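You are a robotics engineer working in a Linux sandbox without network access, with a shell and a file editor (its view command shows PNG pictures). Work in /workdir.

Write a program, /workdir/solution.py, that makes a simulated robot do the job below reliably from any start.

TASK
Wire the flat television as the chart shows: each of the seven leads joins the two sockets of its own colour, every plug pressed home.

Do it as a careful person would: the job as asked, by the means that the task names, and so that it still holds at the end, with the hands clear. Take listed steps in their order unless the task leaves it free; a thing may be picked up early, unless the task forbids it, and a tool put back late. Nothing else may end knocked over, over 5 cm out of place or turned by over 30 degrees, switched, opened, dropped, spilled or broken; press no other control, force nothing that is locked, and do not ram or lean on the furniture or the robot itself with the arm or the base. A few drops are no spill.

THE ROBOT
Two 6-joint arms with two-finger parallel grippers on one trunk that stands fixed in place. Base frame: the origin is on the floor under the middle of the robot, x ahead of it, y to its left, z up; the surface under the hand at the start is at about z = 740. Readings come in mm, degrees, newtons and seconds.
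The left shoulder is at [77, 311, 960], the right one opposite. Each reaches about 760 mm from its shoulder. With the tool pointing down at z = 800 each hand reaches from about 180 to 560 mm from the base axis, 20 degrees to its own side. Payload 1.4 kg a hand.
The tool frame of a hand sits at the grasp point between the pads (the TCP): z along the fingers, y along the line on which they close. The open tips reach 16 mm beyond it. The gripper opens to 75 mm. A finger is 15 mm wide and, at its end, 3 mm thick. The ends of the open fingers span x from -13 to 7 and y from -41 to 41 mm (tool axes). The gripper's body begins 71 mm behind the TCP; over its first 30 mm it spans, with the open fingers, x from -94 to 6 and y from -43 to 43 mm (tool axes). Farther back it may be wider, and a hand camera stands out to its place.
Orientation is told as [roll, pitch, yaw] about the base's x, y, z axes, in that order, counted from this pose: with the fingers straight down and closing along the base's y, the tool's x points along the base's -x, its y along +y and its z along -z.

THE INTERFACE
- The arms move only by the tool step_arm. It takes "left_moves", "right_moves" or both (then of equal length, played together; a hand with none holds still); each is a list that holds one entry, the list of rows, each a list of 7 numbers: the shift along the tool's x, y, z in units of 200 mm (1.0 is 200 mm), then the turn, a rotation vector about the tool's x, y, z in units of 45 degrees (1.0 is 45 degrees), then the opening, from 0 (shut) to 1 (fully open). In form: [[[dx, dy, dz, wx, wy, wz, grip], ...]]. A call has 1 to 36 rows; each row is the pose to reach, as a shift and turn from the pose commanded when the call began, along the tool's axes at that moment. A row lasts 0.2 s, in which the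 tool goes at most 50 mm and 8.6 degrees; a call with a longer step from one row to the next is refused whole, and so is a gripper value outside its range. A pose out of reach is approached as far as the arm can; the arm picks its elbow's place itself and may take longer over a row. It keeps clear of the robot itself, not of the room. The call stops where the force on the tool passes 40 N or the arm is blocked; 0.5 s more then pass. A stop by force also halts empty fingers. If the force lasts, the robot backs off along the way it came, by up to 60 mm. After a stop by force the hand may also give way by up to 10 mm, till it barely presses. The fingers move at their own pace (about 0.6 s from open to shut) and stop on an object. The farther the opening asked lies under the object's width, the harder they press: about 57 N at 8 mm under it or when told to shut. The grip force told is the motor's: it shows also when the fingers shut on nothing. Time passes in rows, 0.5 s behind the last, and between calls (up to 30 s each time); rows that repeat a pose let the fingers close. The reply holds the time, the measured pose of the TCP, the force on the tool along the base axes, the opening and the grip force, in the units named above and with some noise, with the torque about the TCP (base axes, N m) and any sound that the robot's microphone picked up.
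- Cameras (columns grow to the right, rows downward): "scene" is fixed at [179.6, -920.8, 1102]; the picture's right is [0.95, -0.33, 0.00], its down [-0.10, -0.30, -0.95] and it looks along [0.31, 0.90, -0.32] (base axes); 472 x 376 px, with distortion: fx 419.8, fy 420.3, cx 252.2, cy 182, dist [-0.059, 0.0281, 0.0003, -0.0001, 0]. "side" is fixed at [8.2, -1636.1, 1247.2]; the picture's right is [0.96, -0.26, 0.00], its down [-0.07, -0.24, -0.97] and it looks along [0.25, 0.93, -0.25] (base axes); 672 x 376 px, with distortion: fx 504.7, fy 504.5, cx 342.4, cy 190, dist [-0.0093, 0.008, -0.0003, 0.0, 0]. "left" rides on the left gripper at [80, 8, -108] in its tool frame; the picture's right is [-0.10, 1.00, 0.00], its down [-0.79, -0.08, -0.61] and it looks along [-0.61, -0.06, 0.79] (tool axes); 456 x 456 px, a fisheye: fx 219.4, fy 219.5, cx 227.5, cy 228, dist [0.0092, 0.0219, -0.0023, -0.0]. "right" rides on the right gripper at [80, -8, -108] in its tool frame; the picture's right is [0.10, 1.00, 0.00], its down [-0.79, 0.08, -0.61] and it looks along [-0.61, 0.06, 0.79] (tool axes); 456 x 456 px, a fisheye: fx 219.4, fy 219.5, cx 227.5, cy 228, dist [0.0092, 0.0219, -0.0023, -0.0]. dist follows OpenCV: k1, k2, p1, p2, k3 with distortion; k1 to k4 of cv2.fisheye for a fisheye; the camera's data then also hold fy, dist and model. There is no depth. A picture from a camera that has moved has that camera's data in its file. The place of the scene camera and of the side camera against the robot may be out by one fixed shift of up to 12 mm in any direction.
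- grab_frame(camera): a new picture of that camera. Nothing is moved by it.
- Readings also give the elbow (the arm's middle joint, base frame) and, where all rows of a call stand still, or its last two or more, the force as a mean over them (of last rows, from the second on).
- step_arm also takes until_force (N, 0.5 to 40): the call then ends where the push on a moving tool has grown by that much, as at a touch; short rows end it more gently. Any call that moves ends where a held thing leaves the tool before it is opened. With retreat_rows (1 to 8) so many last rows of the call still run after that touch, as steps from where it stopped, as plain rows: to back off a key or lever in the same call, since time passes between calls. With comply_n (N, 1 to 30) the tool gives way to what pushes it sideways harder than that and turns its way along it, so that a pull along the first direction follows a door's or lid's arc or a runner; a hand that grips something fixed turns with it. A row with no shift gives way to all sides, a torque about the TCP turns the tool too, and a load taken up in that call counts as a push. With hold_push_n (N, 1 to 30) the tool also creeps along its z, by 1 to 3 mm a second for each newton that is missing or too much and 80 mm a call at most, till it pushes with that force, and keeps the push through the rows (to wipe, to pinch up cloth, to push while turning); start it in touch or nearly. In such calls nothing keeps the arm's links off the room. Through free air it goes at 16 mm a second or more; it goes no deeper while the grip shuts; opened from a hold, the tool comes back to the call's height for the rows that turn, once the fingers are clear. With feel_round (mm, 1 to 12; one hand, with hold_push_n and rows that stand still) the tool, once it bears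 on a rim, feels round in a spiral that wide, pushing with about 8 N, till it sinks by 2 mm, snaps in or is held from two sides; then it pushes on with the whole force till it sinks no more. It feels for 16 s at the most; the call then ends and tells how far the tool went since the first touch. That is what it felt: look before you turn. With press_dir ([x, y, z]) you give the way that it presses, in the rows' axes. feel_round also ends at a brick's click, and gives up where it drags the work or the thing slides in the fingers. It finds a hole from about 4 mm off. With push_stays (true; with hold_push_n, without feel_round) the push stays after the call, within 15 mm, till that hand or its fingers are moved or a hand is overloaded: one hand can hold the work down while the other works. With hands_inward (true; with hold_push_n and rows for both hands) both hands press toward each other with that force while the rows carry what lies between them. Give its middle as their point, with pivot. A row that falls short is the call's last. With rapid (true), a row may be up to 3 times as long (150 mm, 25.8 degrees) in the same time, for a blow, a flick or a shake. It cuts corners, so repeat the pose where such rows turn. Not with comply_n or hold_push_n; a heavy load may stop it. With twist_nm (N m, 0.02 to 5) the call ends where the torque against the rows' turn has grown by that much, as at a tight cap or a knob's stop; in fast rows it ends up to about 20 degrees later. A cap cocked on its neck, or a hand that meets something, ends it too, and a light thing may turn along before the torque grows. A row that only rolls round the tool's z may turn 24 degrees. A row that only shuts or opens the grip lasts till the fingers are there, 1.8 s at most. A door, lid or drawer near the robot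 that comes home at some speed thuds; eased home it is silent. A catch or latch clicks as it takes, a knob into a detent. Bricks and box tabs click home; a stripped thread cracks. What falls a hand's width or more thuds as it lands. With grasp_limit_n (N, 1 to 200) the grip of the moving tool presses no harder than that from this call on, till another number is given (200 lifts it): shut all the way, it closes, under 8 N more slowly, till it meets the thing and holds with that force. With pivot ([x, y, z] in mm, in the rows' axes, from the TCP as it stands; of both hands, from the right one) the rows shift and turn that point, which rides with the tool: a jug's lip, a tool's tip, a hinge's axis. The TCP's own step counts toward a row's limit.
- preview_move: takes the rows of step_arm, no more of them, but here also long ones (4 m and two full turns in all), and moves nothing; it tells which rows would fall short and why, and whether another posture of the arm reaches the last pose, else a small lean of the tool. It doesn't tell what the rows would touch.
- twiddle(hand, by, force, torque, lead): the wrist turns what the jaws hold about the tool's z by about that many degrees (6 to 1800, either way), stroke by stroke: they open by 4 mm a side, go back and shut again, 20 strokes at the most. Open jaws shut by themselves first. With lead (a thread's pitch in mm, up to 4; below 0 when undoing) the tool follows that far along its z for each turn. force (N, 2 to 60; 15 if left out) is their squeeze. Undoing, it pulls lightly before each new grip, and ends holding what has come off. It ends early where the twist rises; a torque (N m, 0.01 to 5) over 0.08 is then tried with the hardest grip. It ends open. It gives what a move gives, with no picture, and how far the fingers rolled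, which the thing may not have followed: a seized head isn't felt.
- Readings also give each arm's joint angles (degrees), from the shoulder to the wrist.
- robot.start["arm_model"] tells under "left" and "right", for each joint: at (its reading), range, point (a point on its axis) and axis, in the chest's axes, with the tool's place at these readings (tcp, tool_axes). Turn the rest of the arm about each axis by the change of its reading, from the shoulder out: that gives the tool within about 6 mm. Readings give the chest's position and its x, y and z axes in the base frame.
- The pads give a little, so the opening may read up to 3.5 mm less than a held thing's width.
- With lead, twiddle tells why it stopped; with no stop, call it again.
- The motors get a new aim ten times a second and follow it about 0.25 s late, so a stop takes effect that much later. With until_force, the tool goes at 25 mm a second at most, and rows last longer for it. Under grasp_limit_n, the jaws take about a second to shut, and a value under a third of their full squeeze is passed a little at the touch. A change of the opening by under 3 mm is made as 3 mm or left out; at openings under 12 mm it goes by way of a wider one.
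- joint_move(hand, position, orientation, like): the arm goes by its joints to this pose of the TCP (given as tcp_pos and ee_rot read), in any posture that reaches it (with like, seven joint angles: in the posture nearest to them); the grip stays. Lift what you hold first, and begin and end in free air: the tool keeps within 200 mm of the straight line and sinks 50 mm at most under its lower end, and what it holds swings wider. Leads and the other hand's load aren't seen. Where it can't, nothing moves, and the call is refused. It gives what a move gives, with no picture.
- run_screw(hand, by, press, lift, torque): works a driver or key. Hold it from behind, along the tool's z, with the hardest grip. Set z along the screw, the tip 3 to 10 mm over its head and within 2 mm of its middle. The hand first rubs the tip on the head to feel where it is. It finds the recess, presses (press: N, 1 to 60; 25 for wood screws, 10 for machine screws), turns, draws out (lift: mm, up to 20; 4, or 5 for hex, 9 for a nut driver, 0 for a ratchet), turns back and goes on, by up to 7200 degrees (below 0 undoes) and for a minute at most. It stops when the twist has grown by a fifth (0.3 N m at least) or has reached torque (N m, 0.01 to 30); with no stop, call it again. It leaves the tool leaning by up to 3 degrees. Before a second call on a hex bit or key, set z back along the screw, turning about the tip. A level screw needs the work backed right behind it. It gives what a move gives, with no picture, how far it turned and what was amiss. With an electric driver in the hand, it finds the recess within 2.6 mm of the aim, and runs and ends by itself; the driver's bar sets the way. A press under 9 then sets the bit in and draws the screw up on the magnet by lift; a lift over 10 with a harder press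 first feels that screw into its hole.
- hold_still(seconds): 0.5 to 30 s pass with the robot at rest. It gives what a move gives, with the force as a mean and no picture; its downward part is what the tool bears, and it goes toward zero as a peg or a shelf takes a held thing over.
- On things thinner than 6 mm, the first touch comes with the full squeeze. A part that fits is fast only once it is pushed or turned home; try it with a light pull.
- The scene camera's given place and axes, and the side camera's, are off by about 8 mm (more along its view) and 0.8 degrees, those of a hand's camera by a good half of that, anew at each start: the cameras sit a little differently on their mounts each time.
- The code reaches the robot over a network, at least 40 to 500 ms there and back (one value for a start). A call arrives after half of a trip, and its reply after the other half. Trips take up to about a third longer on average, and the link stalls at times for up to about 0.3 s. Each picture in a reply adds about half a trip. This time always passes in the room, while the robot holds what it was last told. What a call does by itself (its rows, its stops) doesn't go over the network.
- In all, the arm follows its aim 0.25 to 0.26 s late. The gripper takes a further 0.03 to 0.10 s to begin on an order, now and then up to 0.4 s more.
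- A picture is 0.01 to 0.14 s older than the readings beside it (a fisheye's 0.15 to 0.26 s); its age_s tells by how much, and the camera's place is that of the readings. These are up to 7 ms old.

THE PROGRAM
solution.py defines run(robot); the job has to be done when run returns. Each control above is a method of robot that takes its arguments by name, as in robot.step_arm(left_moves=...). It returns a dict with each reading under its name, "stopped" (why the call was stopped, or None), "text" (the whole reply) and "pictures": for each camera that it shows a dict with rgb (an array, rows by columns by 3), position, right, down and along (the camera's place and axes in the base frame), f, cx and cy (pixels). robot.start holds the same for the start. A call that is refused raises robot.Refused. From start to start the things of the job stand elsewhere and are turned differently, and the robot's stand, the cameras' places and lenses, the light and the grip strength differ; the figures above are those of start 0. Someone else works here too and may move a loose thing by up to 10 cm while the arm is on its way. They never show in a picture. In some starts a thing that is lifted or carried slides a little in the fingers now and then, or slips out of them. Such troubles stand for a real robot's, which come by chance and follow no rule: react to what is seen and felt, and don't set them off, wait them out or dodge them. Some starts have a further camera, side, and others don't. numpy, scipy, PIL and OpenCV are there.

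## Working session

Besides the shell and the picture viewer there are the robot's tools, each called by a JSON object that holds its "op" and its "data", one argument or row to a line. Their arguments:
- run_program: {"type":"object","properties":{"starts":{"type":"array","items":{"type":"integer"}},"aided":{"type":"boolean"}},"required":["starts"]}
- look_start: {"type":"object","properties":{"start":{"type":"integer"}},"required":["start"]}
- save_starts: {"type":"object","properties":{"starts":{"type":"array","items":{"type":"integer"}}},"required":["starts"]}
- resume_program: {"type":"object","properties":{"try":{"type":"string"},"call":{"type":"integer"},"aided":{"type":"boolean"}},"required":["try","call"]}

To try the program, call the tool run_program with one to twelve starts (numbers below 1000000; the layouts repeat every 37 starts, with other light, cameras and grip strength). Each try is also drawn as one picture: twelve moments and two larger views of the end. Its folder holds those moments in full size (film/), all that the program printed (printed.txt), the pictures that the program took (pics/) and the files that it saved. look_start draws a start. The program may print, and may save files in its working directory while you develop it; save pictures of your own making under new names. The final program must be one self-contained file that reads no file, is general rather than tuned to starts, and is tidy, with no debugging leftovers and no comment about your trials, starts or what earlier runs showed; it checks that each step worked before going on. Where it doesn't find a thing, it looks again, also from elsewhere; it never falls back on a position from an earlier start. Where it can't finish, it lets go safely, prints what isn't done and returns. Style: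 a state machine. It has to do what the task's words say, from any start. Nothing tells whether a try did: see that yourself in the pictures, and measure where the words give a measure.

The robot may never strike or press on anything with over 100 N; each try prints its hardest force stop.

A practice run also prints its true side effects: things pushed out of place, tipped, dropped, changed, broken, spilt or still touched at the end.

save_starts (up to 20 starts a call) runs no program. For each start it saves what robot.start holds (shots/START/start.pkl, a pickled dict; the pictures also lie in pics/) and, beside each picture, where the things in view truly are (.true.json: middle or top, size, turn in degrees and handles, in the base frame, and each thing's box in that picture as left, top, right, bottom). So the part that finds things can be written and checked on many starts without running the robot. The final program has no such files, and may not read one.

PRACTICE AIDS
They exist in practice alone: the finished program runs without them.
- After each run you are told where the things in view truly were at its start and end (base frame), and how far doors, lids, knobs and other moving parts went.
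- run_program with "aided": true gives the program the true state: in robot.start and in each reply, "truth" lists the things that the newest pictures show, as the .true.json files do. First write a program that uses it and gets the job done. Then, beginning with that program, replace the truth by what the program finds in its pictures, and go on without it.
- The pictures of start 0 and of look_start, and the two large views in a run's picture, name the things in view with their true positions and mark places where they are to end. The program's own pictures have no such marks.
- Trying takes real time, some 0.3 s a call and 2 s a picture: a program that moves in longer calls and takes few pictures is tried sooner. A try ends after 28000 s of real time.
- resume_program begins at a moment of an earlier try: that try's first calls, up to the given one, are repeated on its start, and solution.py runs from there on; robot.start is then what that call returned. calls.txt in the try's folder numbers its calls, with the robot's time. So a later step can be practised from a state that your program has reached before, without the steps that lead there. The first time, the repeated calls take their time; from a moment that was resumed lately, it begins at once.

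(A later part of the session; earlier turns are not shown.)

```bash
cd /workdir; ls; ls dev src; wc -l src/*; cat src/a_base.py
```

```text
__pycache__
build.sh
dev
lg.sh
pics
runs
shots
sm.py
solution.py
src
start0
up.py
v
dev:
C.pkl
R.pkl
R2.pkl
R3.pkl
S.pkl
b0.py
ba.py
ba2.py
ba3.py
base0.py
base1.py
base2.py
base3.py
blk.py
cam0.py
e1.py
ed.py
head.py
hook.py
k.py
kf.py
kf2.py
kin.py
kin0.py
lib.py
lv.py
mounts.pkl
oor.py
pm.py
pp.py
roll.py
sq.py
src_021
src_023
src_024
t.py
t2.py
t3.py
t5.py
t6.py
t7.py
t8.py
tp.py
tvs.pkl
u.py
x.npy
x1.py
x2.py
x3.py

src:
a_base.py
b_see.py
c_plan.py
d_move.py
e_cell.py
f_job.py
z_run.py
  137 src/a_base.py
  595 src/b_see.py
  262 src/c_plan.py
  139 src/d_move.py
  171 src/e_cell.py
  537 src/f_job.py
    4 src/z_run.py
 1845 total
"""Wire the flat television: seven leads, each between the two sockets of its colour.

One hand (the helper) lifts a lead by its cable.  The other (the inserter) takes the
hanging plug and seats it, then takes the second plug from the helper and seats that.
Lengths are in mm, angles in degrees, forces in N; poses are 4x4 matrices.
"""
from collections import Counter
from functools import cached_property
from itertools import product

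import cv2
import numpy as np
from scipy import ndimage
from scipy.optimize import least_squares
from scipy.spatial.transform import Rotation

HANDS = ("left", "right")
OTHER = {"left": "right", "right": "left"}
SIDE = {"left": 1, "right": -1}
X, Y, Z = np.eye(3)
TABLE_Z = 740.0


# ---------------------------------------------------------------- geometry

def norm(v):
    return np.linalg.norm(v, axis=-1)


def unit(v):
    return v / np.maximum(norm(v), 1e-9)[..., None]


def frame(rot=np.eye(3), at=(0, 0, 0)):
    rot, at = np.asarray(rot, float), np.asarray(at, float)
    pose = np.zeros(np.broadcast_shapes(rot.shape[:-2], at.shape[:-1]) + (4, 4))
    pose[..., :3, :3], pose[..., :3, 3], pose[..., 3, 3] = rot, at, 1
    return pose


def shift(*by):
    return frame(at=by[0] if len(by) == 1 else np.stack(np.broadcast_arrays(*by), -1))


def turn(axis, angle=1.0):
    """A turn about the axis by angle times the axis's length."""
    vec = np.asarray(axis, float) * np.asarray(angle, float)[..., None]
    rot = Rotation.from_rotvec(vec.reshape(-1, 3), degrees=True).as_matrix()
    return frame(rot.reshape(vec.shape[:-1] + (3, 3)))


def inv(pose):
    rot = np.swapaxes(pose[..., :3, :3], -1, -2)
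    return frame(rot, -(rot @ pose[..., :3, 3:])[..., 0])


def place(pose):
    return pose[..., :3, 3]


def put(pose, points):
    """Points (n, 3) carried by one pose or by a stack of poses."""
    return np.asarray(points, float) @ np.swapaxes(pose[..., :3, :3], -1, -2) + pose[..., None, :3, 3]


def twist(x):
    """The pose of a six-vector: a shift, then a rotation vector."""
    x = np.asarray(x, float)
    return shift(x[..., :3]) @ turn(x[..., 3:])


def untwist(pose):
    return np.r_[place(pose), Rotation.from_matrix(pose[:3, :3]).as_rotvec(degrees=True)]


def heading(vector):
    return np.degrees(np.arctan2(vector[..., 1], vector[..., 0]))


DOWN = turn(Y, 180)


def attitude(yaw, pitch, roll=0.0):
    """The tool turned from fingers-down; a positive pitch lowers its camera."""
    return turn(Z, yaw) @ turn(Y, -np.asarray(pitch)) @ DOWN @ turn(Z, roll)


# ---------------------------------------------------------------- the arms

JOINT_LOW = np.array([-148.0, -88, 16, -88, 2, -118])
JOINT_HIGH = np.array([173.0, 118, 175, 88, 178, 118])
UPPER_ARM, FOREARM, ELBOW_OFFSET = 264.0, 252.24, 13.76


def joint_frames(hand, q):
    """Each joint's frame and axis, and the tool's pose, at these joint angles."""
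    s = -SIDE[hand]
    q = np.asarray(q, float) - [0, 0, 90, 0, 90, 0]
    links = (((60, -300 * s, 960), s * Z), ((20, 0, 0), Y), ((0, 0, 264), Y),
             ((245, 0, 60), Y), ((74, 0, 0), -s * Z), ((0, 0, 0), s * X))
    pose, joints = np.eye(4), []
    for i, (offset, axis) in enumerate(links):
        pose = pose @ shift(offset) @ turn(axis, q[..., i])
        joints.append((place(pose), pose[..., :3, :3] @ axis))
    return joints, pose @ shift(166.3, 0, -44) @ turn(Y, 90)


def forward(hand, q):
    return joint_frames(hand, q)[1]


def inverse(hand, pose):
    """Joint angles for tool poses, and their margin to the nearest limit (below 0: out of reach)."""
    s = -SIDE[hand]
    wrist = put(pose, [[-44, 0, -166.3]])[..., 0, :] - [60, -300 * s, 960]
    azimuth = heading(wrist)
    local = turn(Z, -azimuth) @ pose
    swing = np.degrees(np.arcsin(np.clip(local[..., 1, 2], -1, 1)))
    dip = np.arctan2(-local[..., 2, 2], local[..., 0, 2])
    out = norm(wrist[..., :2]) - 20 - 74 * np.cos(dip)
    up = wrist[..., 2] + 74 * np.sin(dip)
    k = (out ** 2 + up ** 2 - UPPER_ARM ** 2 - FOREARM ** 2) / (2 * UPPER_ARM * FOREARM)
    bend = np.arccos(np.clip(k, -1, 1))
    shoulder = np.degrees(np.arctan2(out, up) - np.arctan2(FOREARM * np.sin(bend), UPPER_ARM + FOREARM * np.cos(bend)))
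    elbow = np.degrees(bend) + ELBOW_OFFSET
    rest = turn(Z, -swing) @ turn(Y, -np.degrees(dip)) @ local
    roll = np.degrees(np.arctan2(rest[..., 2, 1], rest[..., 1, 1]))
    q = np.stack([s * azimuth, shoulder, elbow, np.degrees(dip) - shoulder - elbow + 90, 90 - s * swing, s * roll], -1)
    margin = np.minimum(q - JOINT_LOW, JOINT_HIGH - q).min(-1)
    return q, margin - 100 * np.maximum(np.abs(k) - 1, 0)


def jacobian(hand, q, point):
    """Speed of a point on the tool (m) and the tool's turn, for each radian of each joint."""
    return np.array([np.r_[np.cross(axis, point - at) / 1000, axis] for at, axis in joint_frames(hand, q)[0]]).T
```

```bash
cd /workdir; cat src/c_plan.py src/d_move.py
```

```text
# ---------------------------------------------------------------- planning

# Balls (x, y, z, radius) that stand for a hand; a finger's y counts from its pad.
FINGER_BALLS = np.array([(3, 2, 12, 4), (-4, 2, 11, 4), (2, 3, 0, 5), (-14, 3, -1, 5), (0, 6, -17, 7), (-28, 6, -18, 7),
                         (-4, 10, -38, 11), (-46, 9, -40, 10), (-7, 14, -60, 15), (-45, 14, -60, 15), (-78, 12, -62, 14)])
BODY_BALLS = np.array([*((x, y, -86, 19) for x in (-77, -44, -11) for y in (-26, 26)), (-44, 0, -122, 34),
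                       (10, 0, -128, 9), (35, 0, -128, 9), (60, 0, -128, 9), (90, 0, -125, 21)])
RADII = np.r_[FINGER_BALLS[:, 3].repeat(2), BODY_BALLS[:, 3], 40, 38, 45, 42, 42, 45, 50, 45]
TIPS, FINGERS = 8, 2 * len(FINGER_BALLS)
CAMERA, GRIPPER_BODY = np.array([80.0, 0, -108]), ((-94, -43, -140), (6, 43, -71))


def lack(value, wanted):
    """0 where a value is as large as wanted, 1 where it is zero, and more below that."""
    return np.square(np.maximum(wanted - value, 0) / wanted)


def optimise(cost, centre, spread, count=400):
    """The cheapest vector that random search finds round a centre, and its cost; cost takes a stack of them."""
    x = np.vstack([centre, centre + RANDOM.normal(size=(2 * count, len(centre))) * spread])
    for width in (0.5, 0.3, 0.17, 0.09, 0.04, 0.0):
        costs = cost(x)
        elite = x[np.argsort(costs)[:max(2, int(40 * width))]]
        noise = RANDOM.normal(size=(count // 2, len(centre))) * RANDOM.uniform(0.2, 1.3, (count // 2, 1))
        x = np.vstack([elite, elite[RANDOM.integers(len(elite), size=count // 2)] + noise * width * spread])
    return elite[0], float(costs.min())


class Posture:
    """An arm at a stack of joint angles, as balls."""

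    def __init__(self, hand, q, gap, margin=None):
        joints, self.tool = joint_frames(hand, q)
        self.hand, self.q = hand, q
        self.margin = np.minimum(q - JOINT_LOW, JOINT_HIGH - q).min(-1) if margin is None else margin
        fingers = (FINGER_BALLS[:, None, :3] + [0, gap / 2, 0]) * [[1, 1, 1], [1, -1, 1]]
        (shoulder, _), (elbow, _), (knuckle, _), (wrist, axis) = joints[1:5]
        links = [wrist, wrist + 74 * SIDE[hand] * axis, *(knuckle + t * (elbow - knuckle) for t in np.linspace(0, 1, 5)),
                 (shoulder + elbow) / 2]
        self.balls = np.concatenate([put(self.tool, np.vstack([*fingers, BODY_BALLS[:, :3]])), np.stack(links, -2)], -2)

    @classmethod
    def at(cls, hand, pose, gap):
        q, margin = inverse(hand, pose)
        return cls(hand, q, gap, margin)

    def distance(self, points, radii, skip=0):
        """The least distance to other balls, leaving out the first of its own."""
        own = self.balls[..., skip:, :]
        squares = (np.square(own).sum(-1)[..., None] + np.square(points).sum(-1)[..., None, :]
                   - 2 * own @ np.swapaxes(points, -1, -2))
        return (np.sqrt(np.maximum(squares, 0)) - RADII[skip:, None] - radii).min((-1, -2))

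    def crowding(self, other, meeting=False):
        """The cost of being near the other arm; where the hands meet, their fingers may come close."""
        if not meeting:
            return 3 * lack(self.distance(other.balls, RADII), 30)
        return 3 * lack(np.minimum(self.distance(other.balls, RADII, FINGERS), other.distance(self.balls, RADII, FINGERS)), 25)


def cable_curve(start, out, end, back, count=9):
    """Points on a slack cable that leaves its two ends in these directions; a shorter one bends it sooner."""
    start, out, end, back = np.broadcast_arrays(start, out, end, back)
    handle = 25 + 0.3 * norm(end - start)[..., None]
    t = np.linspace(0, 1, count)[:, None]
    weights = np.hstack([(1 - t) ** 3, 3 * t * (1 - t) ** 2, 3 * t ** 2 * (1 - t), t ** 3])
    return weights @ np.stack([start, start + handle * out, end + handle * back, end], -2)


def box_distance(points, low, high):
    outside = np.maximum(np.subtract(low, points), points - high)
    return norm(np.maximum(outside, 0)) + np.minimum(outside.max(-1), 0)


class Room:
    """What stands about: the table, the robot's stand, the television with its seated plugs, and the chart."""

    def __init__(self):
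        self.tv, self.seated = tv_guess(420, 50, 0), set()

    def socket(self, colour, index):
        return self.tv @ shift(*SOCKETS[colour][index], 0)

    def local(self, points):
        return (points - place(self.tv)) @ self.tv[:3, :3]

    def off_tv(self, points):
        """How far points lie beside the television, seen from above."""
        return box_distance(self.local(points)[..., :2], (-118, -206), (138, 206))

    def on_table(self, points):
        """Whether points lie beside the television and the chart."""
        x, y, _ = np.moveaxis(self.local(points), -1, 0)
        return (self.off_tv(points) > 4) & ((x < 165) | (np.abs(y) > 300)) & (points[..., 0] < 800)

    def ground(self, points):
        """Points set down on the table or the television, as a cable drapes over the two."""
        return flat_ground(points) + (SOCKET_TOP - 13 - TABLE_Z) * ramp(self.off_tv(points), 45, 5)[..., None] * Z

    def clearance(self, points, table=True):
        local = self.local(points)
        chart = np.maximum(0.94 * (185 + 0.35 * local[..., 2] - local[..., 0]), np.abs(local[..., 1]) - 290)
        return np.minimum.reduce([points[..., 2] - TABLE_Z * table, box_distance(local, (-118, -206, -99), (138, 206, -3)), chart,
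                                  box_distance(points, (-200, -435, 0), (168, 435, 846)),
                                  norm(points[..., :2] - [-20, 0]) - 60])

    def plugs(self, sockets):
        return put(self.tv, [(*SOCKETS[colour][index], z) for colour, index in sockets for z in (10, 24)])

    def arch(self, colour):
        """Points on the cable of a lead that is wired."""
        a, b = put(self.tv, [(*xy, 20) for xy in SOCKETS[colour]])
        return cable_curve(a, 1.4 * Z, b, 1.4 * Z)[1:-1]

    def tangle(self, posture, sockets, skip=0):
        """The cost of being near the plugs in these sockets and near the cables between them."""
        cost = 3 * lack(posture.distance(self.plugs(sockets), 10, skip), 12) if sockets else 0
        arches = [self.arch(colour) for colour, index in sockets if index == 0 and (colour, 1) in sockets]
        return cost + (0.15 * np.minimum(lack(posture.distance(np.vstack(arches), 3), 25), 3) if arches else 0)

    def strain(self, posture, room=30, skip=0):
        """The cost of a posture: near a joint's limit, near straight, or nearer than room to anything."""
        clearance = (self.clearance(posture.balls) - RADII)[..., skip:].min(-1)
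        base = posture.distance(np.array([[60, -300 * SIDE[posture.hand], z] for z in (890, 960)]), 60)
        return (3 * lack(posture.margin, 9) + 0.5 * lack(posture.q[..., 2] - JOINT_LOW[2], 35)
                + 3 * lack(clearance, room) + 3 * lack(base, 30) + self.tangle(posture, self.seated, skip))


# ---------------------------------------------------------------- how plugs are held and seated

GRASP_POINT, CABLE_POINT, STUB = np.array([2.0, 0, 14.5]), np.array([0.0, 0, 11.0]), 45.0
FLAT_TILT, STEEP_TILT = 52.0, 39.0
LEAN, SIDE_LEAN = 14.0, 12.0
BEND, TAKE_GAP = 25.0, 48.0
JOINT_STIFFNESS = np.array([80.0, 80, 80, 10, 10, 10])


class Hold:
    """How a hand holds a lead: the near plug's pose in the tool's frame, and how far behind it the grip is."""

    def __init__(self, plug, stub=0.0):
        self.plug, self.seen, self.stub = plug, plug, stub
        self.tilt = np.degrees(np.arctan2(plug[0, 2], plug[2, 2]))
        self.roll = roll_between(turn(Y, self.tilt), plug)
        self.wide = abs(self.roll) < 45

    @classmethod
    def on_plug(cls, wide, tilt):
        return cls(shift(GRASP_POINT) @ turn(Y, tilt) @ turn(Z, 0 if wide else 90))

    @classmethod
    def on_cable(cls, roll, tilt=90.0, stub=STUB):
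        return cls(shift(CABLE_POINT) @ turn(Y, tilt) @ turn(Z, roll) @ shift(0, 0, stub), stub)

    def outlet(self, tool):
        """Where the free cable leaves the hand, and in which direction."""
        plug = tool @ self.plug
        return place(plug) - max(self.stub, PLUG_BACK) * plug[..., :3, 2], -plug[..., :3, 2]

    def askew(self, wanted):
        """How far the plug is turned about its axis against the way that it is wanted."""
        return (wanted.roll - self.roll + 90) % 180 - 90

    def awkwardness(self, wanted):
        """The cost of taking the plug next to this grip on the cable in the way that it is wanted."""
        hidden = self.tilt < 0 or not 33 < self.stub < 68
        return 2.0 * hidden + np.square(max(abs(self.askew(wanted)) - 35, 0) / 35)

    def free_length(self, colour):
        return LEAD_LENGTH[colour] - 7 - PLUG_BACK - max(self.stub, PLUG_BACK)

    def hanging(self, tool, colour):
        """The far plug's pose when it hangs free."""
        start, way = self.outlet(tool)
        angle = np.arccos(np.clip(-way[..., 2:], -1, 1))
        drop = self.free_length(colour) + PLUG_BACK - 2 * BEND * (1 - np.cos(angle / 2))
        at = start + unit(way * [1, 1, 0]) * 2 * BEND * np.sin(angle / 2) - drop * Z
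        rot = turn(unit(np.cross(way, -Z)), np.degrees(angle[..., 0])) @ tool @ self.plug @ turn(X, 180)
        return frame(rot[..., :3, :3], at)


def pressing(hand, q, point, force):
    """How far the joints' aims have to lead for a force at a point."""
    return np.degrees(jacobian(hand, q, point)[:3].T @ force / JOINT_STIFFNESS)


class Berth:
    """One way for a hand to seat a plug: the socket, the hand's heading on the television, and its tilt."""

    def __init__(self, hand, colour, index, yaw, tilt):
        self.hand, self.colour, self.index, self.yaw = hand, colour, index, yaw
        self.key, self.hold = (colour, index), Hold.on_plug(yaw == 0, tilt)
        self.steep = tilt < FLAT_TILT
        self.name = hand, self.key, yaw, self.steep

    def mouth(self, tv):
        """The middle of the socket's mouth, with x along the hand's heading."""
        return tv @ shift(*SOCKETS[self.colour][self.index], 0) @ turn(Z, self.yaw)

    def plug(self, tv, tip, lean=0.0, side=0.0):
        """The plug's pose with its tip here, leaning away from the hand and to the left."""
        return (self.mouth(tv) @ shift(tip) @ turn(Y, lean) @ turn(X, -side) @ DOWN
                @ turn(Z, 0 if self.hold.wide else 90) @ shift(0, 0, -PLUG_TIP))

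    def seated(self, tv):
        return self.plug(tv, (SEAT_HEIGHT - PLUG_TIP) * Z)

    def postures(self, tv):
        """The arm with the plug home, at the socket's mouth, and above it."""
        plugs = [self.seated(tv), self.plug(tv, 3 * Z, LEAN), self.plug(tv, 40 * Z, LEAN)]
        return Posture.at(self.hand, np.array(plugs) @ inv(self.hold.plug), 22)

    def cost(self, room):
        postures = self.postures(room.tv)
        q = postures.q[0] + pressing(self.hand, postures.q[0], place(self.mouth(room.tv)), -30 * Z)
        return (room.strain(postures, 3, FINGERS).max() + lack(Posture(self.hand, q, 22).margin, 4)
                + 0.1 * self.hold.wide + 0.3 * self.steep)


def wirings(room, colour):
    """The ways to wire a lead from the cheapest on, each (cost, first berth, second berth)."""
    ways = []
    for hand in HANDS:
        berths = [Berth(hand, colour, index, yaw, tilt)
                  for index in (0, 1) for yaw in (-90, 0, 90) for tilt in (FLAT_TILT, STEEP_TILT)]
        costs = {berth: berth.cost(room) for berth in berths}
        for second in (berth for berth in berths if berth.key not in room.seated):
            other = colour, 1 - second.index
            ahead = unit(place(inv(second.mouth(room.tv)) @ room.socket(*other)))[0]
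            cost = costs[second] + room.tangle(second.postures(room.tv), {other}).max() + 0.4 * max(0.2 - ahead, 0)
            ways += [(cost + costs[first] + 0.3 * first.steep, first, second) for first in berths if first.key == other]
    return sorted(ways, key=lambda way: way[0])


def hand_overs(picker, first, second):
    """How often a lead is likely to change hands between being picked up and its first plug being seated."""
    return 1 if first.hand == picker else 2 * (first if first.steep else second).hold.wide


def plan_order(room, nearer):
    """The leads' order, so that the hands stay clear of what is wired; nearer tells each lead's side."""
    options = {}
    for colour, hand in nearer.items():
        options[colour] = []
        for cost, first, second in wirings(room, colour)[:16]:
            postures = [berth.postures(room.tv) for berth in (first, second)]
            clash = {other: sum(room.tangle(posture, {(other, 0), (other, 1)}).max() for posture in postures)
                     for other in nearer if other != colour}
            options[colour].append((cost + 0.3 * hand_overs(hand, first, second), clash))
    plans = {frozenset(): (0.0, [])}
    for _ in nearer:
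        longer = {}
        for done, (total, steps) in plans.items():
            for colour in (colour for colour in nearer if colour not in done):
                for cost, clash in options[colour]:
                    cost += total + sum(clash[other] for other in done)
                    if cost < longer.get(done | {colour}, (np.inf,))[0]:
                        longer[done | {colour}] = cost, steps + [colour]
        plans = longer
    return plans[frozenset(nearer)][1]


# ---------------------------------------------------------------- moving

FRICTION = np.array([0.4, 1.1, 0.8, 0.8, 0.8, 0.6])
PLAY = np.array([0.6, 0.8, 0.8, 1.5, 1.3, 2.0])
SAG = np.array([0, -0.5, -0.3, 0.2, 0, 0])
FULL_OPEN = 75.0
PARK = {hand: shift(300, 430 * SIDE[hand], 1020) @ DOWN for hand in HANDS}


class Setback(Exception):
    """A step did not work out; the state machine looks again and decides anew."""


def read_pose(reading, hand):
    rot = Rotation.from_euler("xyz", reading[hand + "_ee_rot"], degrees=True).as_matrix()
    return frame(rot, reading[hand + "_tcp_pos"]) @ DOWN


def picture_pose(picture):
    u, _, v = np.linalg.svd(np.array([picture["right"], picture["down"], picture["along"]], float).T)
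    return frame(u @ v, picture["position"])


def table_colour(view):
    """The colour that a neutral grey as bright as the table has in this picture."""
    pixels = view.rgb[view.free[..., 0] > 0]
    red, blue = (pixels[:, i] / (pixels[:, 1] + 1) for i in (0, 2))
    pixels = pixels[(red > 0.8) & (red < 1.15) & (blue > 0.78) & (blue < 1.12)]
    return np.median(pixels[pixels[:, 1] >= np.percentile(pixels[:, 1], 60)], 0) / TABLE_TINT


class Arms:
    """Both arms, commanded in joint angles, and their cameras."""

    def __init__(self, robot):
        self.robot, self.reading, self.latched = robot, robot.start, False
        self.offset = {hand: np.zeros(6) for hand in HANDS}
        self.aim = {hand: self.joints(hand) for hand in HANDS}
        self.opening = {hand: FULL_OPEN for hand in HANDS}
        self.sag = {hand: SAG.copy() for hand in HANDS}
        self.mount = {hand: inv(read_pose(robot.start, hand)) @ picture_pose(robot.start["pictures"][hand])
                      for hand in HANDS}
        self.balance = {hand: np.ones(3) for hand in HANDS}

    def joints(self, hand):
        return inverse(hand, read_pose(self.reading, hand))[0] + self.offset[hand]

    def tool(self, hand):
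        return forward(hand, self.joints(hand))

    def gap(self, hand):
        return self.reading[hand + "_finger_gap"]

    def correct(self, offsets):
        """From now on, count each arm's joint angles with these offsets to its readings."""
        for hand in HANDS:
            self.aim[hand] = self.aim[hand] + offsets[hand] - self.offset[hand]
        self.offset = offsets

    def look(self, hand):
        self.picture = self.robot.grab_frame(camera=hand)["pictures"][hand]
        return View(self.picture, self.tool(hand), self.mount[hand], self.gap(hand), self.balance[hand])

    def calibrate(self, hand):
        """Find a camera's colour cast and its place on the hand; it has to look at the table."""
        self.balance[hand] = np.ones(3)
        self.balance[hand] = table_colour(self.look(hand))
        view = View(self.picture, self.tool(hand), self.mount[hand], self.gap(hand), self.balance[hand])
        mount, found = calibrate_mount(view, self.mount[hand])
        if found > 0.6:
            self.mount[hand] = mount
        return found > 0.6

    def home(self, hand):
        """Go to the parking pose by an absolute command, which later steps count from."""
        self.reading = self.robot.joint_move(hand=hand, position=place(PARK[hand]).tolist(), orientation=[0, 0, 0])
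        self.aim[hand] = inverse(hand, PARK[hand])[0] + self.offset[hand]

    def play(self, rows):
        """Send rows of joint aims, equally many for each hand named."""
        for first in range(0, len(next(iter(rows.values()))), 36):
            moves, last = {}, {}
            for hand, aims in rows.items():
                aims = np.clip(aims[first:first + 36] - self.offset[hand], JOINT_LOW + 0.5, JOINT_HIGH - 0.5)
                steps = inv(forward(hand, self.aim[hand] - self.offset[hand])) @ forward(hand, aims)
                moves[hand + "_moves"] = [[[*map(float, untwist(step) / ([200] * 3 + [45] * 3)),
                                            self.opening[hand] / FULL_OPEN] for step in steps]]
                last[hand] = aims[-1] + self.offset[hand]
            self.reading = self.robot.step_arm(**moves)
            text, stopped = self.reading["text"], self.reading["stopped"]
            heard = "".join(line for line in text.split("\n") if "heard" in line)
            if "snap" in heard or "pop" in heard:
                self.latched = heard.rfind("snap") > heard.rfind("pop")
            for hand in rows:
                self.aim[hand] = self.joints(hand) if stopped or f"{hand} hand out of reach" in text else last[hand]
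            if stopped:
                raise Setback(f"a move was stopped ({stopped})")

    def sweep(self, stations, step=36.0, hold=1):
        """Pass through joint angles, in step for the hands named, in rows that the robot accepts."""
        rows = {hand: [self.aim[hand]] for hand in stations}
        for goals in zip(*stations.values()):
            goals, count = {hand: goal + self.sag[hand] for hand, goal in zip(stations, goals)}, 1
            for hand, goal in goals.items():
                poses = forward(hand, np.linspace(rows[hand][-1], goal, 5))
                hops = np.array([untwist(hop) for hop in inv(poses[:-1]) @ poses[1:]])
                count = max(count, np.ceil(4 * max(norm(hops[:, :3]).max() / step, norm(hops[:, 3:]).max() / 7.6)))
            for hand, goal in goals.items():
                rows[hand] += list(np.linspace(rows[hand][-1], goal, int(count) + 1)[1:])
        self.play({hand: aims[1:] + aims[-1:] * hold for hand, aims in rows.items()})

    def glide(self, hand, *poses, step=25.0):
        self.sweep({hand: list(inverse(hand, np.array(poses))[0])}, step)

    def run_up(self, hand, pose, start):
        """The joint steps from a pose back to a start, each long enough to take up the joint's play."""
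        away = inverse(hand, start)[0] - inverse(hand, pose)[0]
        return np.where(away < 0, -1, 1) * np.maximum(np.abs(away), PLAY)

    def close_in(self, hand, pose, away):
        """Reach a pose closely: back off, then creep up, so that friction acts the same way each time."""
        goal, drag = inverse(hand, pose)[0], -np.sign(away) * FRICTION
        creep = [goal + drag + away * share for share in (0.85, 0.6, 0.38, 0.2, 0.08, 0)]
        self.sweep({hand: [goal + away - drag] * 2 + creep}, 20, hold=2)
        self.sag[hand] = np.clip(self.sag[hand] + 0.6 * (goal - self.joints(hand)), SAG - 2.5 * PLAY, SAG + 2.5 * PLAY)

    def push(self, hand, *stages):
        """Lead the soft joints beyond poses, so that the hand presses; a stage is (pose, point, force, rows)."""
        aims = [self.aim[hand] - self.sag[hand]]
        for pose, point, force, rows in stages:
            q = inverse(hand, pose)[0]
            aims += list(np.linspace(aims[-1], q + pressing(hand, q, point, force), rows + 1)[1:])
        self.sweep({hand: aims[1:]}, hold=2)

    def grip(self, hand, opening):
        self.opening[hand] = opening
        self.play({hand: [self.aim[hand]]})
```

```bash
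cd /workdir; cat src/e_cell.py
```

```text
# ---------------------------------------------------------------- both arms and the lead between them

class Cell:
    """The arms in the room, what they hold of the lead at hand, and the moves that have to respect both."""

    def __init__(self, robot):
        self.arms, self.room = Arms(robot), Room()
        self.colour, self.holds = None, {}

    def posture(self, hand):
        return Posture(hand, self.arms.joints(hand), self.arms.opening[hand])

    def anchors(self):
        """The backs of this lead's seated plugs."""
        return [place(self.room.socket(*key)) + (SEAT_HEIGHT + PLUG_BACK) * Z
                for key in self.room.seated if key[0] == self.colour]

    def load_cost(self, postures):
        """The cost of pulling the held lead taut, or of dragging its plugs over things."""
        ends, length, cost = self.anchors(), LEAD_LENGTH.get(self.colour, 0) - 7 - 2 * PLUG_BACK, 0
        for hand, hold in self.holds.items():
            ends.append(hold.outlet(postures[hand].tool)[0])
            length -= max(hold.stub - PLUG_BACK, 0)
            cost = cost + 2 * lack(self.room.clearance(place(postures[hand].tool @ hold.plug)) - PLUG_TIP, 25)
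        if self.holds and len(ends) > 1:
            return cost + 3 * lack(length - norm(ends[0] - ends[1]), 25)
        for hand, hold in self.holds.items():
            hanging = place(hold.hanging(postures[hand].tool, self.colour))
            cost = cost + lack(self.room.clearance(hanging) - PLUG_TIP, 70)
            cost = cost + 0.3 * lack(postures[OTHER[hand]].distance(hanging[..., None, :], 12), 25)
        return cost

    def travel(self, goals, load=True):
        """Bring the hands to their goals by a way that keeps clear of everything; an arm without a goal stays."""
        start = np.concatenate([self.arms.joints(hand) for hand in HANDS])
        end = np.concatenate([inverse(hand, goals[hand])[0] if hand in goals else self.arms.joints(hand) for hand in HANDS])
        free = np.repeat([hand in goals for hand in HANDS], 6)

        def course(x, count):
            t = np.linspace(0, 1, count + 2)[1:-1, None]
            paced = t + np.tanh(x[:, None, 12:]).repeat(6, -1) * np.sin(np.pi * t) / np.pi
            return start + (end - start) * paced + free * x[:, None, :12] * np.sqrt(np.sin(np.pi * t))

        def cost(x):
            q = course(x, 11)
            postures = {hand: Posture(hand, q[..., 6 * i:6 * i + 6], self.arms.opening[hand]) for i, hand in enumerate(HANDS)}
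            total = sum(self.room.strain(postures[hand]) for hand in goals) + postures["left"].crowding(postures["right"])
            return (total + load * self.load_cost(postures)).mean(-1) + np.square(x[:, :12] / 100).sum(-1)

        x = np.zeros(14)
        if cost(x[None])[0] > 0.03:
            x, _ = optimise(cost, x, np.array([8, 8, 10, 12, 10, 12] * 2 + [0.7, 0.7]), 160)
        count = int(np.clip(np.abs(end - start).max() / 8 + np.abs(x[:12]).max() / 3, 1, 9))
        q = np.vstack([course(x[None], count)[0], end])
        self.arms.sweep({hand: list(q[:, 6 * i:6 * i + 6]) for i, hand in enumerate(HANDS) if hand in goals})

    def viewpoint(self, hand, target, distance, yaw=0.0, pitch=0.0):
        """A pose, near the one asked for, from which the hand's camera has a free view of the target."""
        def poses(x):
            return shift(target) @ attitude(x[:, 0], x[:, 1]) @ shift(-CAMERA - x[:, 2:] * unit(Z - 0.12 * X))

        wanted, spread = np.array([yaw, pitch, distance]), np.array([30, 15, 40.0])
        x, _ = optimise(lambda x: self.room.strain(Posture.at(hand, poses(x), self.arms.opening[hand]), 45)
                        + 0.05 * np.square((x - wanted) / spread).sum(-1), wanted, spread, 100)
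        return poses(x[None])[0]

    def look_at(self, hand, target, distance, yaw=0.0, pitch=0.0):
        self.travel({hand: self.viewpoint(hand, target, distance, yaw, pitch), OTHER[hand]: PARK[OTHER[hand]]})
        return self.arms.look(hand)

    def meeting(self, holder, tool, plug, wanted, rolls, hanging):
        """For a stack of offers of a plug to the other hand: the costs, and that hand's poses.

        It may grip from either side and askew by one of the rolls, as its pads square the plug.
        It has to keep off a hanging cable; next to the holder's fingers it has to face them.
        """
        taker, offer = OTHER[holder], Posture.at(holder, tool, 2)
        rolls = np.array(rolls, float)
        pose = plug @ turn(Z, np.r_[rolls, rolls + 180][:, None]) @ inv(wanted.plug)
        near, far = (Posture.at(taker, pose @ shift(0, 0, -back), TAKE_GAP) for back in (0, 60))
        cost = self.room.strain(near) + self.room.strain(far) + offer.crowding(near, True) + offer.crowding(far, True)
        cost += 0.2 * np.square(np.tile(rolls, 2) / 20)[:, None]
        if hanging:
            start, way = self.holds[holder].outlet(tool)
            cable = cable_curve(start, 0.45 * way, place(plug) - PLUG_BACK * plug[..., :3, 2], -plug[..., :3, 2], 17)
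            cost += 1.5 * lack(box_distance(put(inv(pose), cable), *GRIPPER_BODY).min(-1), 22)
            cost += 0.5 * lack(offer.distance(cable[:, 5:], 0, FINGERS), 20)
        else:
            own, other = (unit(np.cross(hand[..., :3, 2], plug[..., :3, 2])) for hand in (tool, pose))
            cost += 1.5 * np.square(1 + (own * other).sum(-1))
        best, each = cost.argmin(0), np.arange(len(plug))
        holding = self.room.strain(offer) + self.room.strain(Posture.at(holder, tool @ shift(0, 0, -45), 20))
        return holding + cost[best, each], pose[best, each]

    def plan_hanging(self, holder, wanted, seen):
        """The cost, and poses of the holder, of the plug that hangs from it, and of the hand that grips there.

        Once the plug has been seen, the holder rather turns about the vertical alone, which leaves it hanging so.
        """
        hold, side, now = self.holds[holder], SIDE[holder], self.arms.tool(holder)
        drift = np.eye(4) if seen is None else inv(hold.hanging(now, self.colour)) @ now @ seen

        def best_near(base, spread):
            def rate(x):
                tool = (shift(place(base) + x[:, :3]) @ turn(Z, x[:, 3]) @ frame(base[:3, :3])
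                        @ turn(Y, x[:, 4]) @ turn(Z, x[:, 5]))
                plug = hold.hanging(tool, self.colour) @ drift
                cost, pose = self.meeting(holder, tool, plug, wanted, (0,) if seen is None else (-15, 0, 15), True)
                cost += lack(self.room.clearance(place(plug)), 115) + 0.25 * lack(1 - hold.outlet(tool)[1][:, 2], 1)
                return cost + 0.01 * np.square(x / spread).sum(-1), tool, plug, pose

            x, _ = optimise(lambda x: rate(x)[0], np.zeros(6), spread, 600)
            return [part[0] for part in rate(x[None])]

        if seen is not None:
            plan = best_near(now, np.array([50, 80, 30, 45, 8, 12.0]))
            if plan[0] < 0.8:
                return plan
        return best_near(shift(350, 40 * side, 1050) @ attitude(-75 * side, 45), np.array([50, 80, 30, 45, 20, 50.0]))

    def plan_stub(self, holder, wanted, seen):
        """The cost, and poses of the holder, of the plug next to its fingers, and of the hand that grips that plug."""
        hold, side, anchors = self.holds[holder], SIDE[holder], self.anchors()
        centre = np.r_[anchors[0] + 100 * Z if anchors else (370, 0, 1040), -80 * side, 75, 0]
        spread = np.array([60, 60, 25, 25, 18, 55.0])
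        askew = np.clip(hold.askew(wanted) / 3, -20, 20)
        now = self.arms.tool(holder)

        def rate(x):
            tool = shift(x[:, :3]) @ attitude(*x[:, 3:].T)
            plug = tool @ (hold.plug if seen is None else hold.seen)
            cost, pose = self.meeting(holder, tool, plug, wanted, (askew,), False)
            hanging = place(hold.hanging(tool, self.colour))
            cable = cable_curve(*hold.outlet(tool), anchors[0] if anchors else hanging, Z)
            if anchors:
                spare = hold.free_length(self.colour) - norm(np.diff(cable, axis=-2)).sum(-1)
                cost += 2 * lack(spare + 10, 20) + 0.05 * np.square((spare - 10) / 30)
            else:
                cost += lack(self.room.clearance(hanging), 90)
            eye = put(pose, [CAMERA - 20 * Z])
            sight = eye + np.linspace(0, 0.8, 7)[:, None] * (place(plug)[:, None] - eye)
            cost += 0.6 * lack(norm(cable[:, 2:, None] - sight[:, None]).min((1, 2)), 35)
            cost += 0.3 * lack(Posture.at(OTHER[holder], pose, TAKE_GAP).distance(cable[:, 3:], 2), 20)
            cost += 0.3 * lack(Posture.at(holder, tool, 2).distance(cable[:, 3:], 2), 12)
            cost += (seen is not None) * 0.1 * np.square(tool[:, :3, :3] - now[:3, :3]).sum((1, 2))
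            return cost + 0.005 * np.square((x - centre) / spread).sum(-1), tool, plug, pose

        x, _ = optimise(lambda x: rate(x)[0], centre, spread, 700)
        return [part[0] for part in rate(x[None])]

    def plan_escort(self, berth):
        """A pose for the helper that leaves the cable slack while the other hand seats its plug."""
        helper = OTHER[berth.hand]
        hold, side, busy = self.holds[helper], SIDE[helper], berth.postures(self.room.tv)
        busy = Posture(berth.hand, busy.q[:, None], 22)
        back = place(berth.seated(self.room.tv)) + PLUG_BACK * Z
        centre = np.r_[back + [0, 70 * side, 110], -75 * side, 55, 0]
        spread = np.array([60, 60, 30, 30, 20, 25.0])

        def cost(x):
            tool = shift(x[:, :3]) @ attitude(*x[:, 3:].T)
            posture, cable = Posture.at(helper, tool, 2), cable_curve(*hold.outlet(tool), back, Z)
            spare = hold.free_length(self.colour) - norm(np.diff(cable, axis=-2)).sum(-1)
            return (self.room.strain(posture) + posture.crowding(busy).max(0) + 2 * lack(spare + 5, 20)
                    + lack(self.room.clearance(place(tool @ hold.plug)), 70)
                    + 0.01 * np.square((x - centre) / spread).sum(-1))

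        x, _ = optimise(cost, centre, spread)
        return shift(x[:3]) @ attitude(*x[3:])
```

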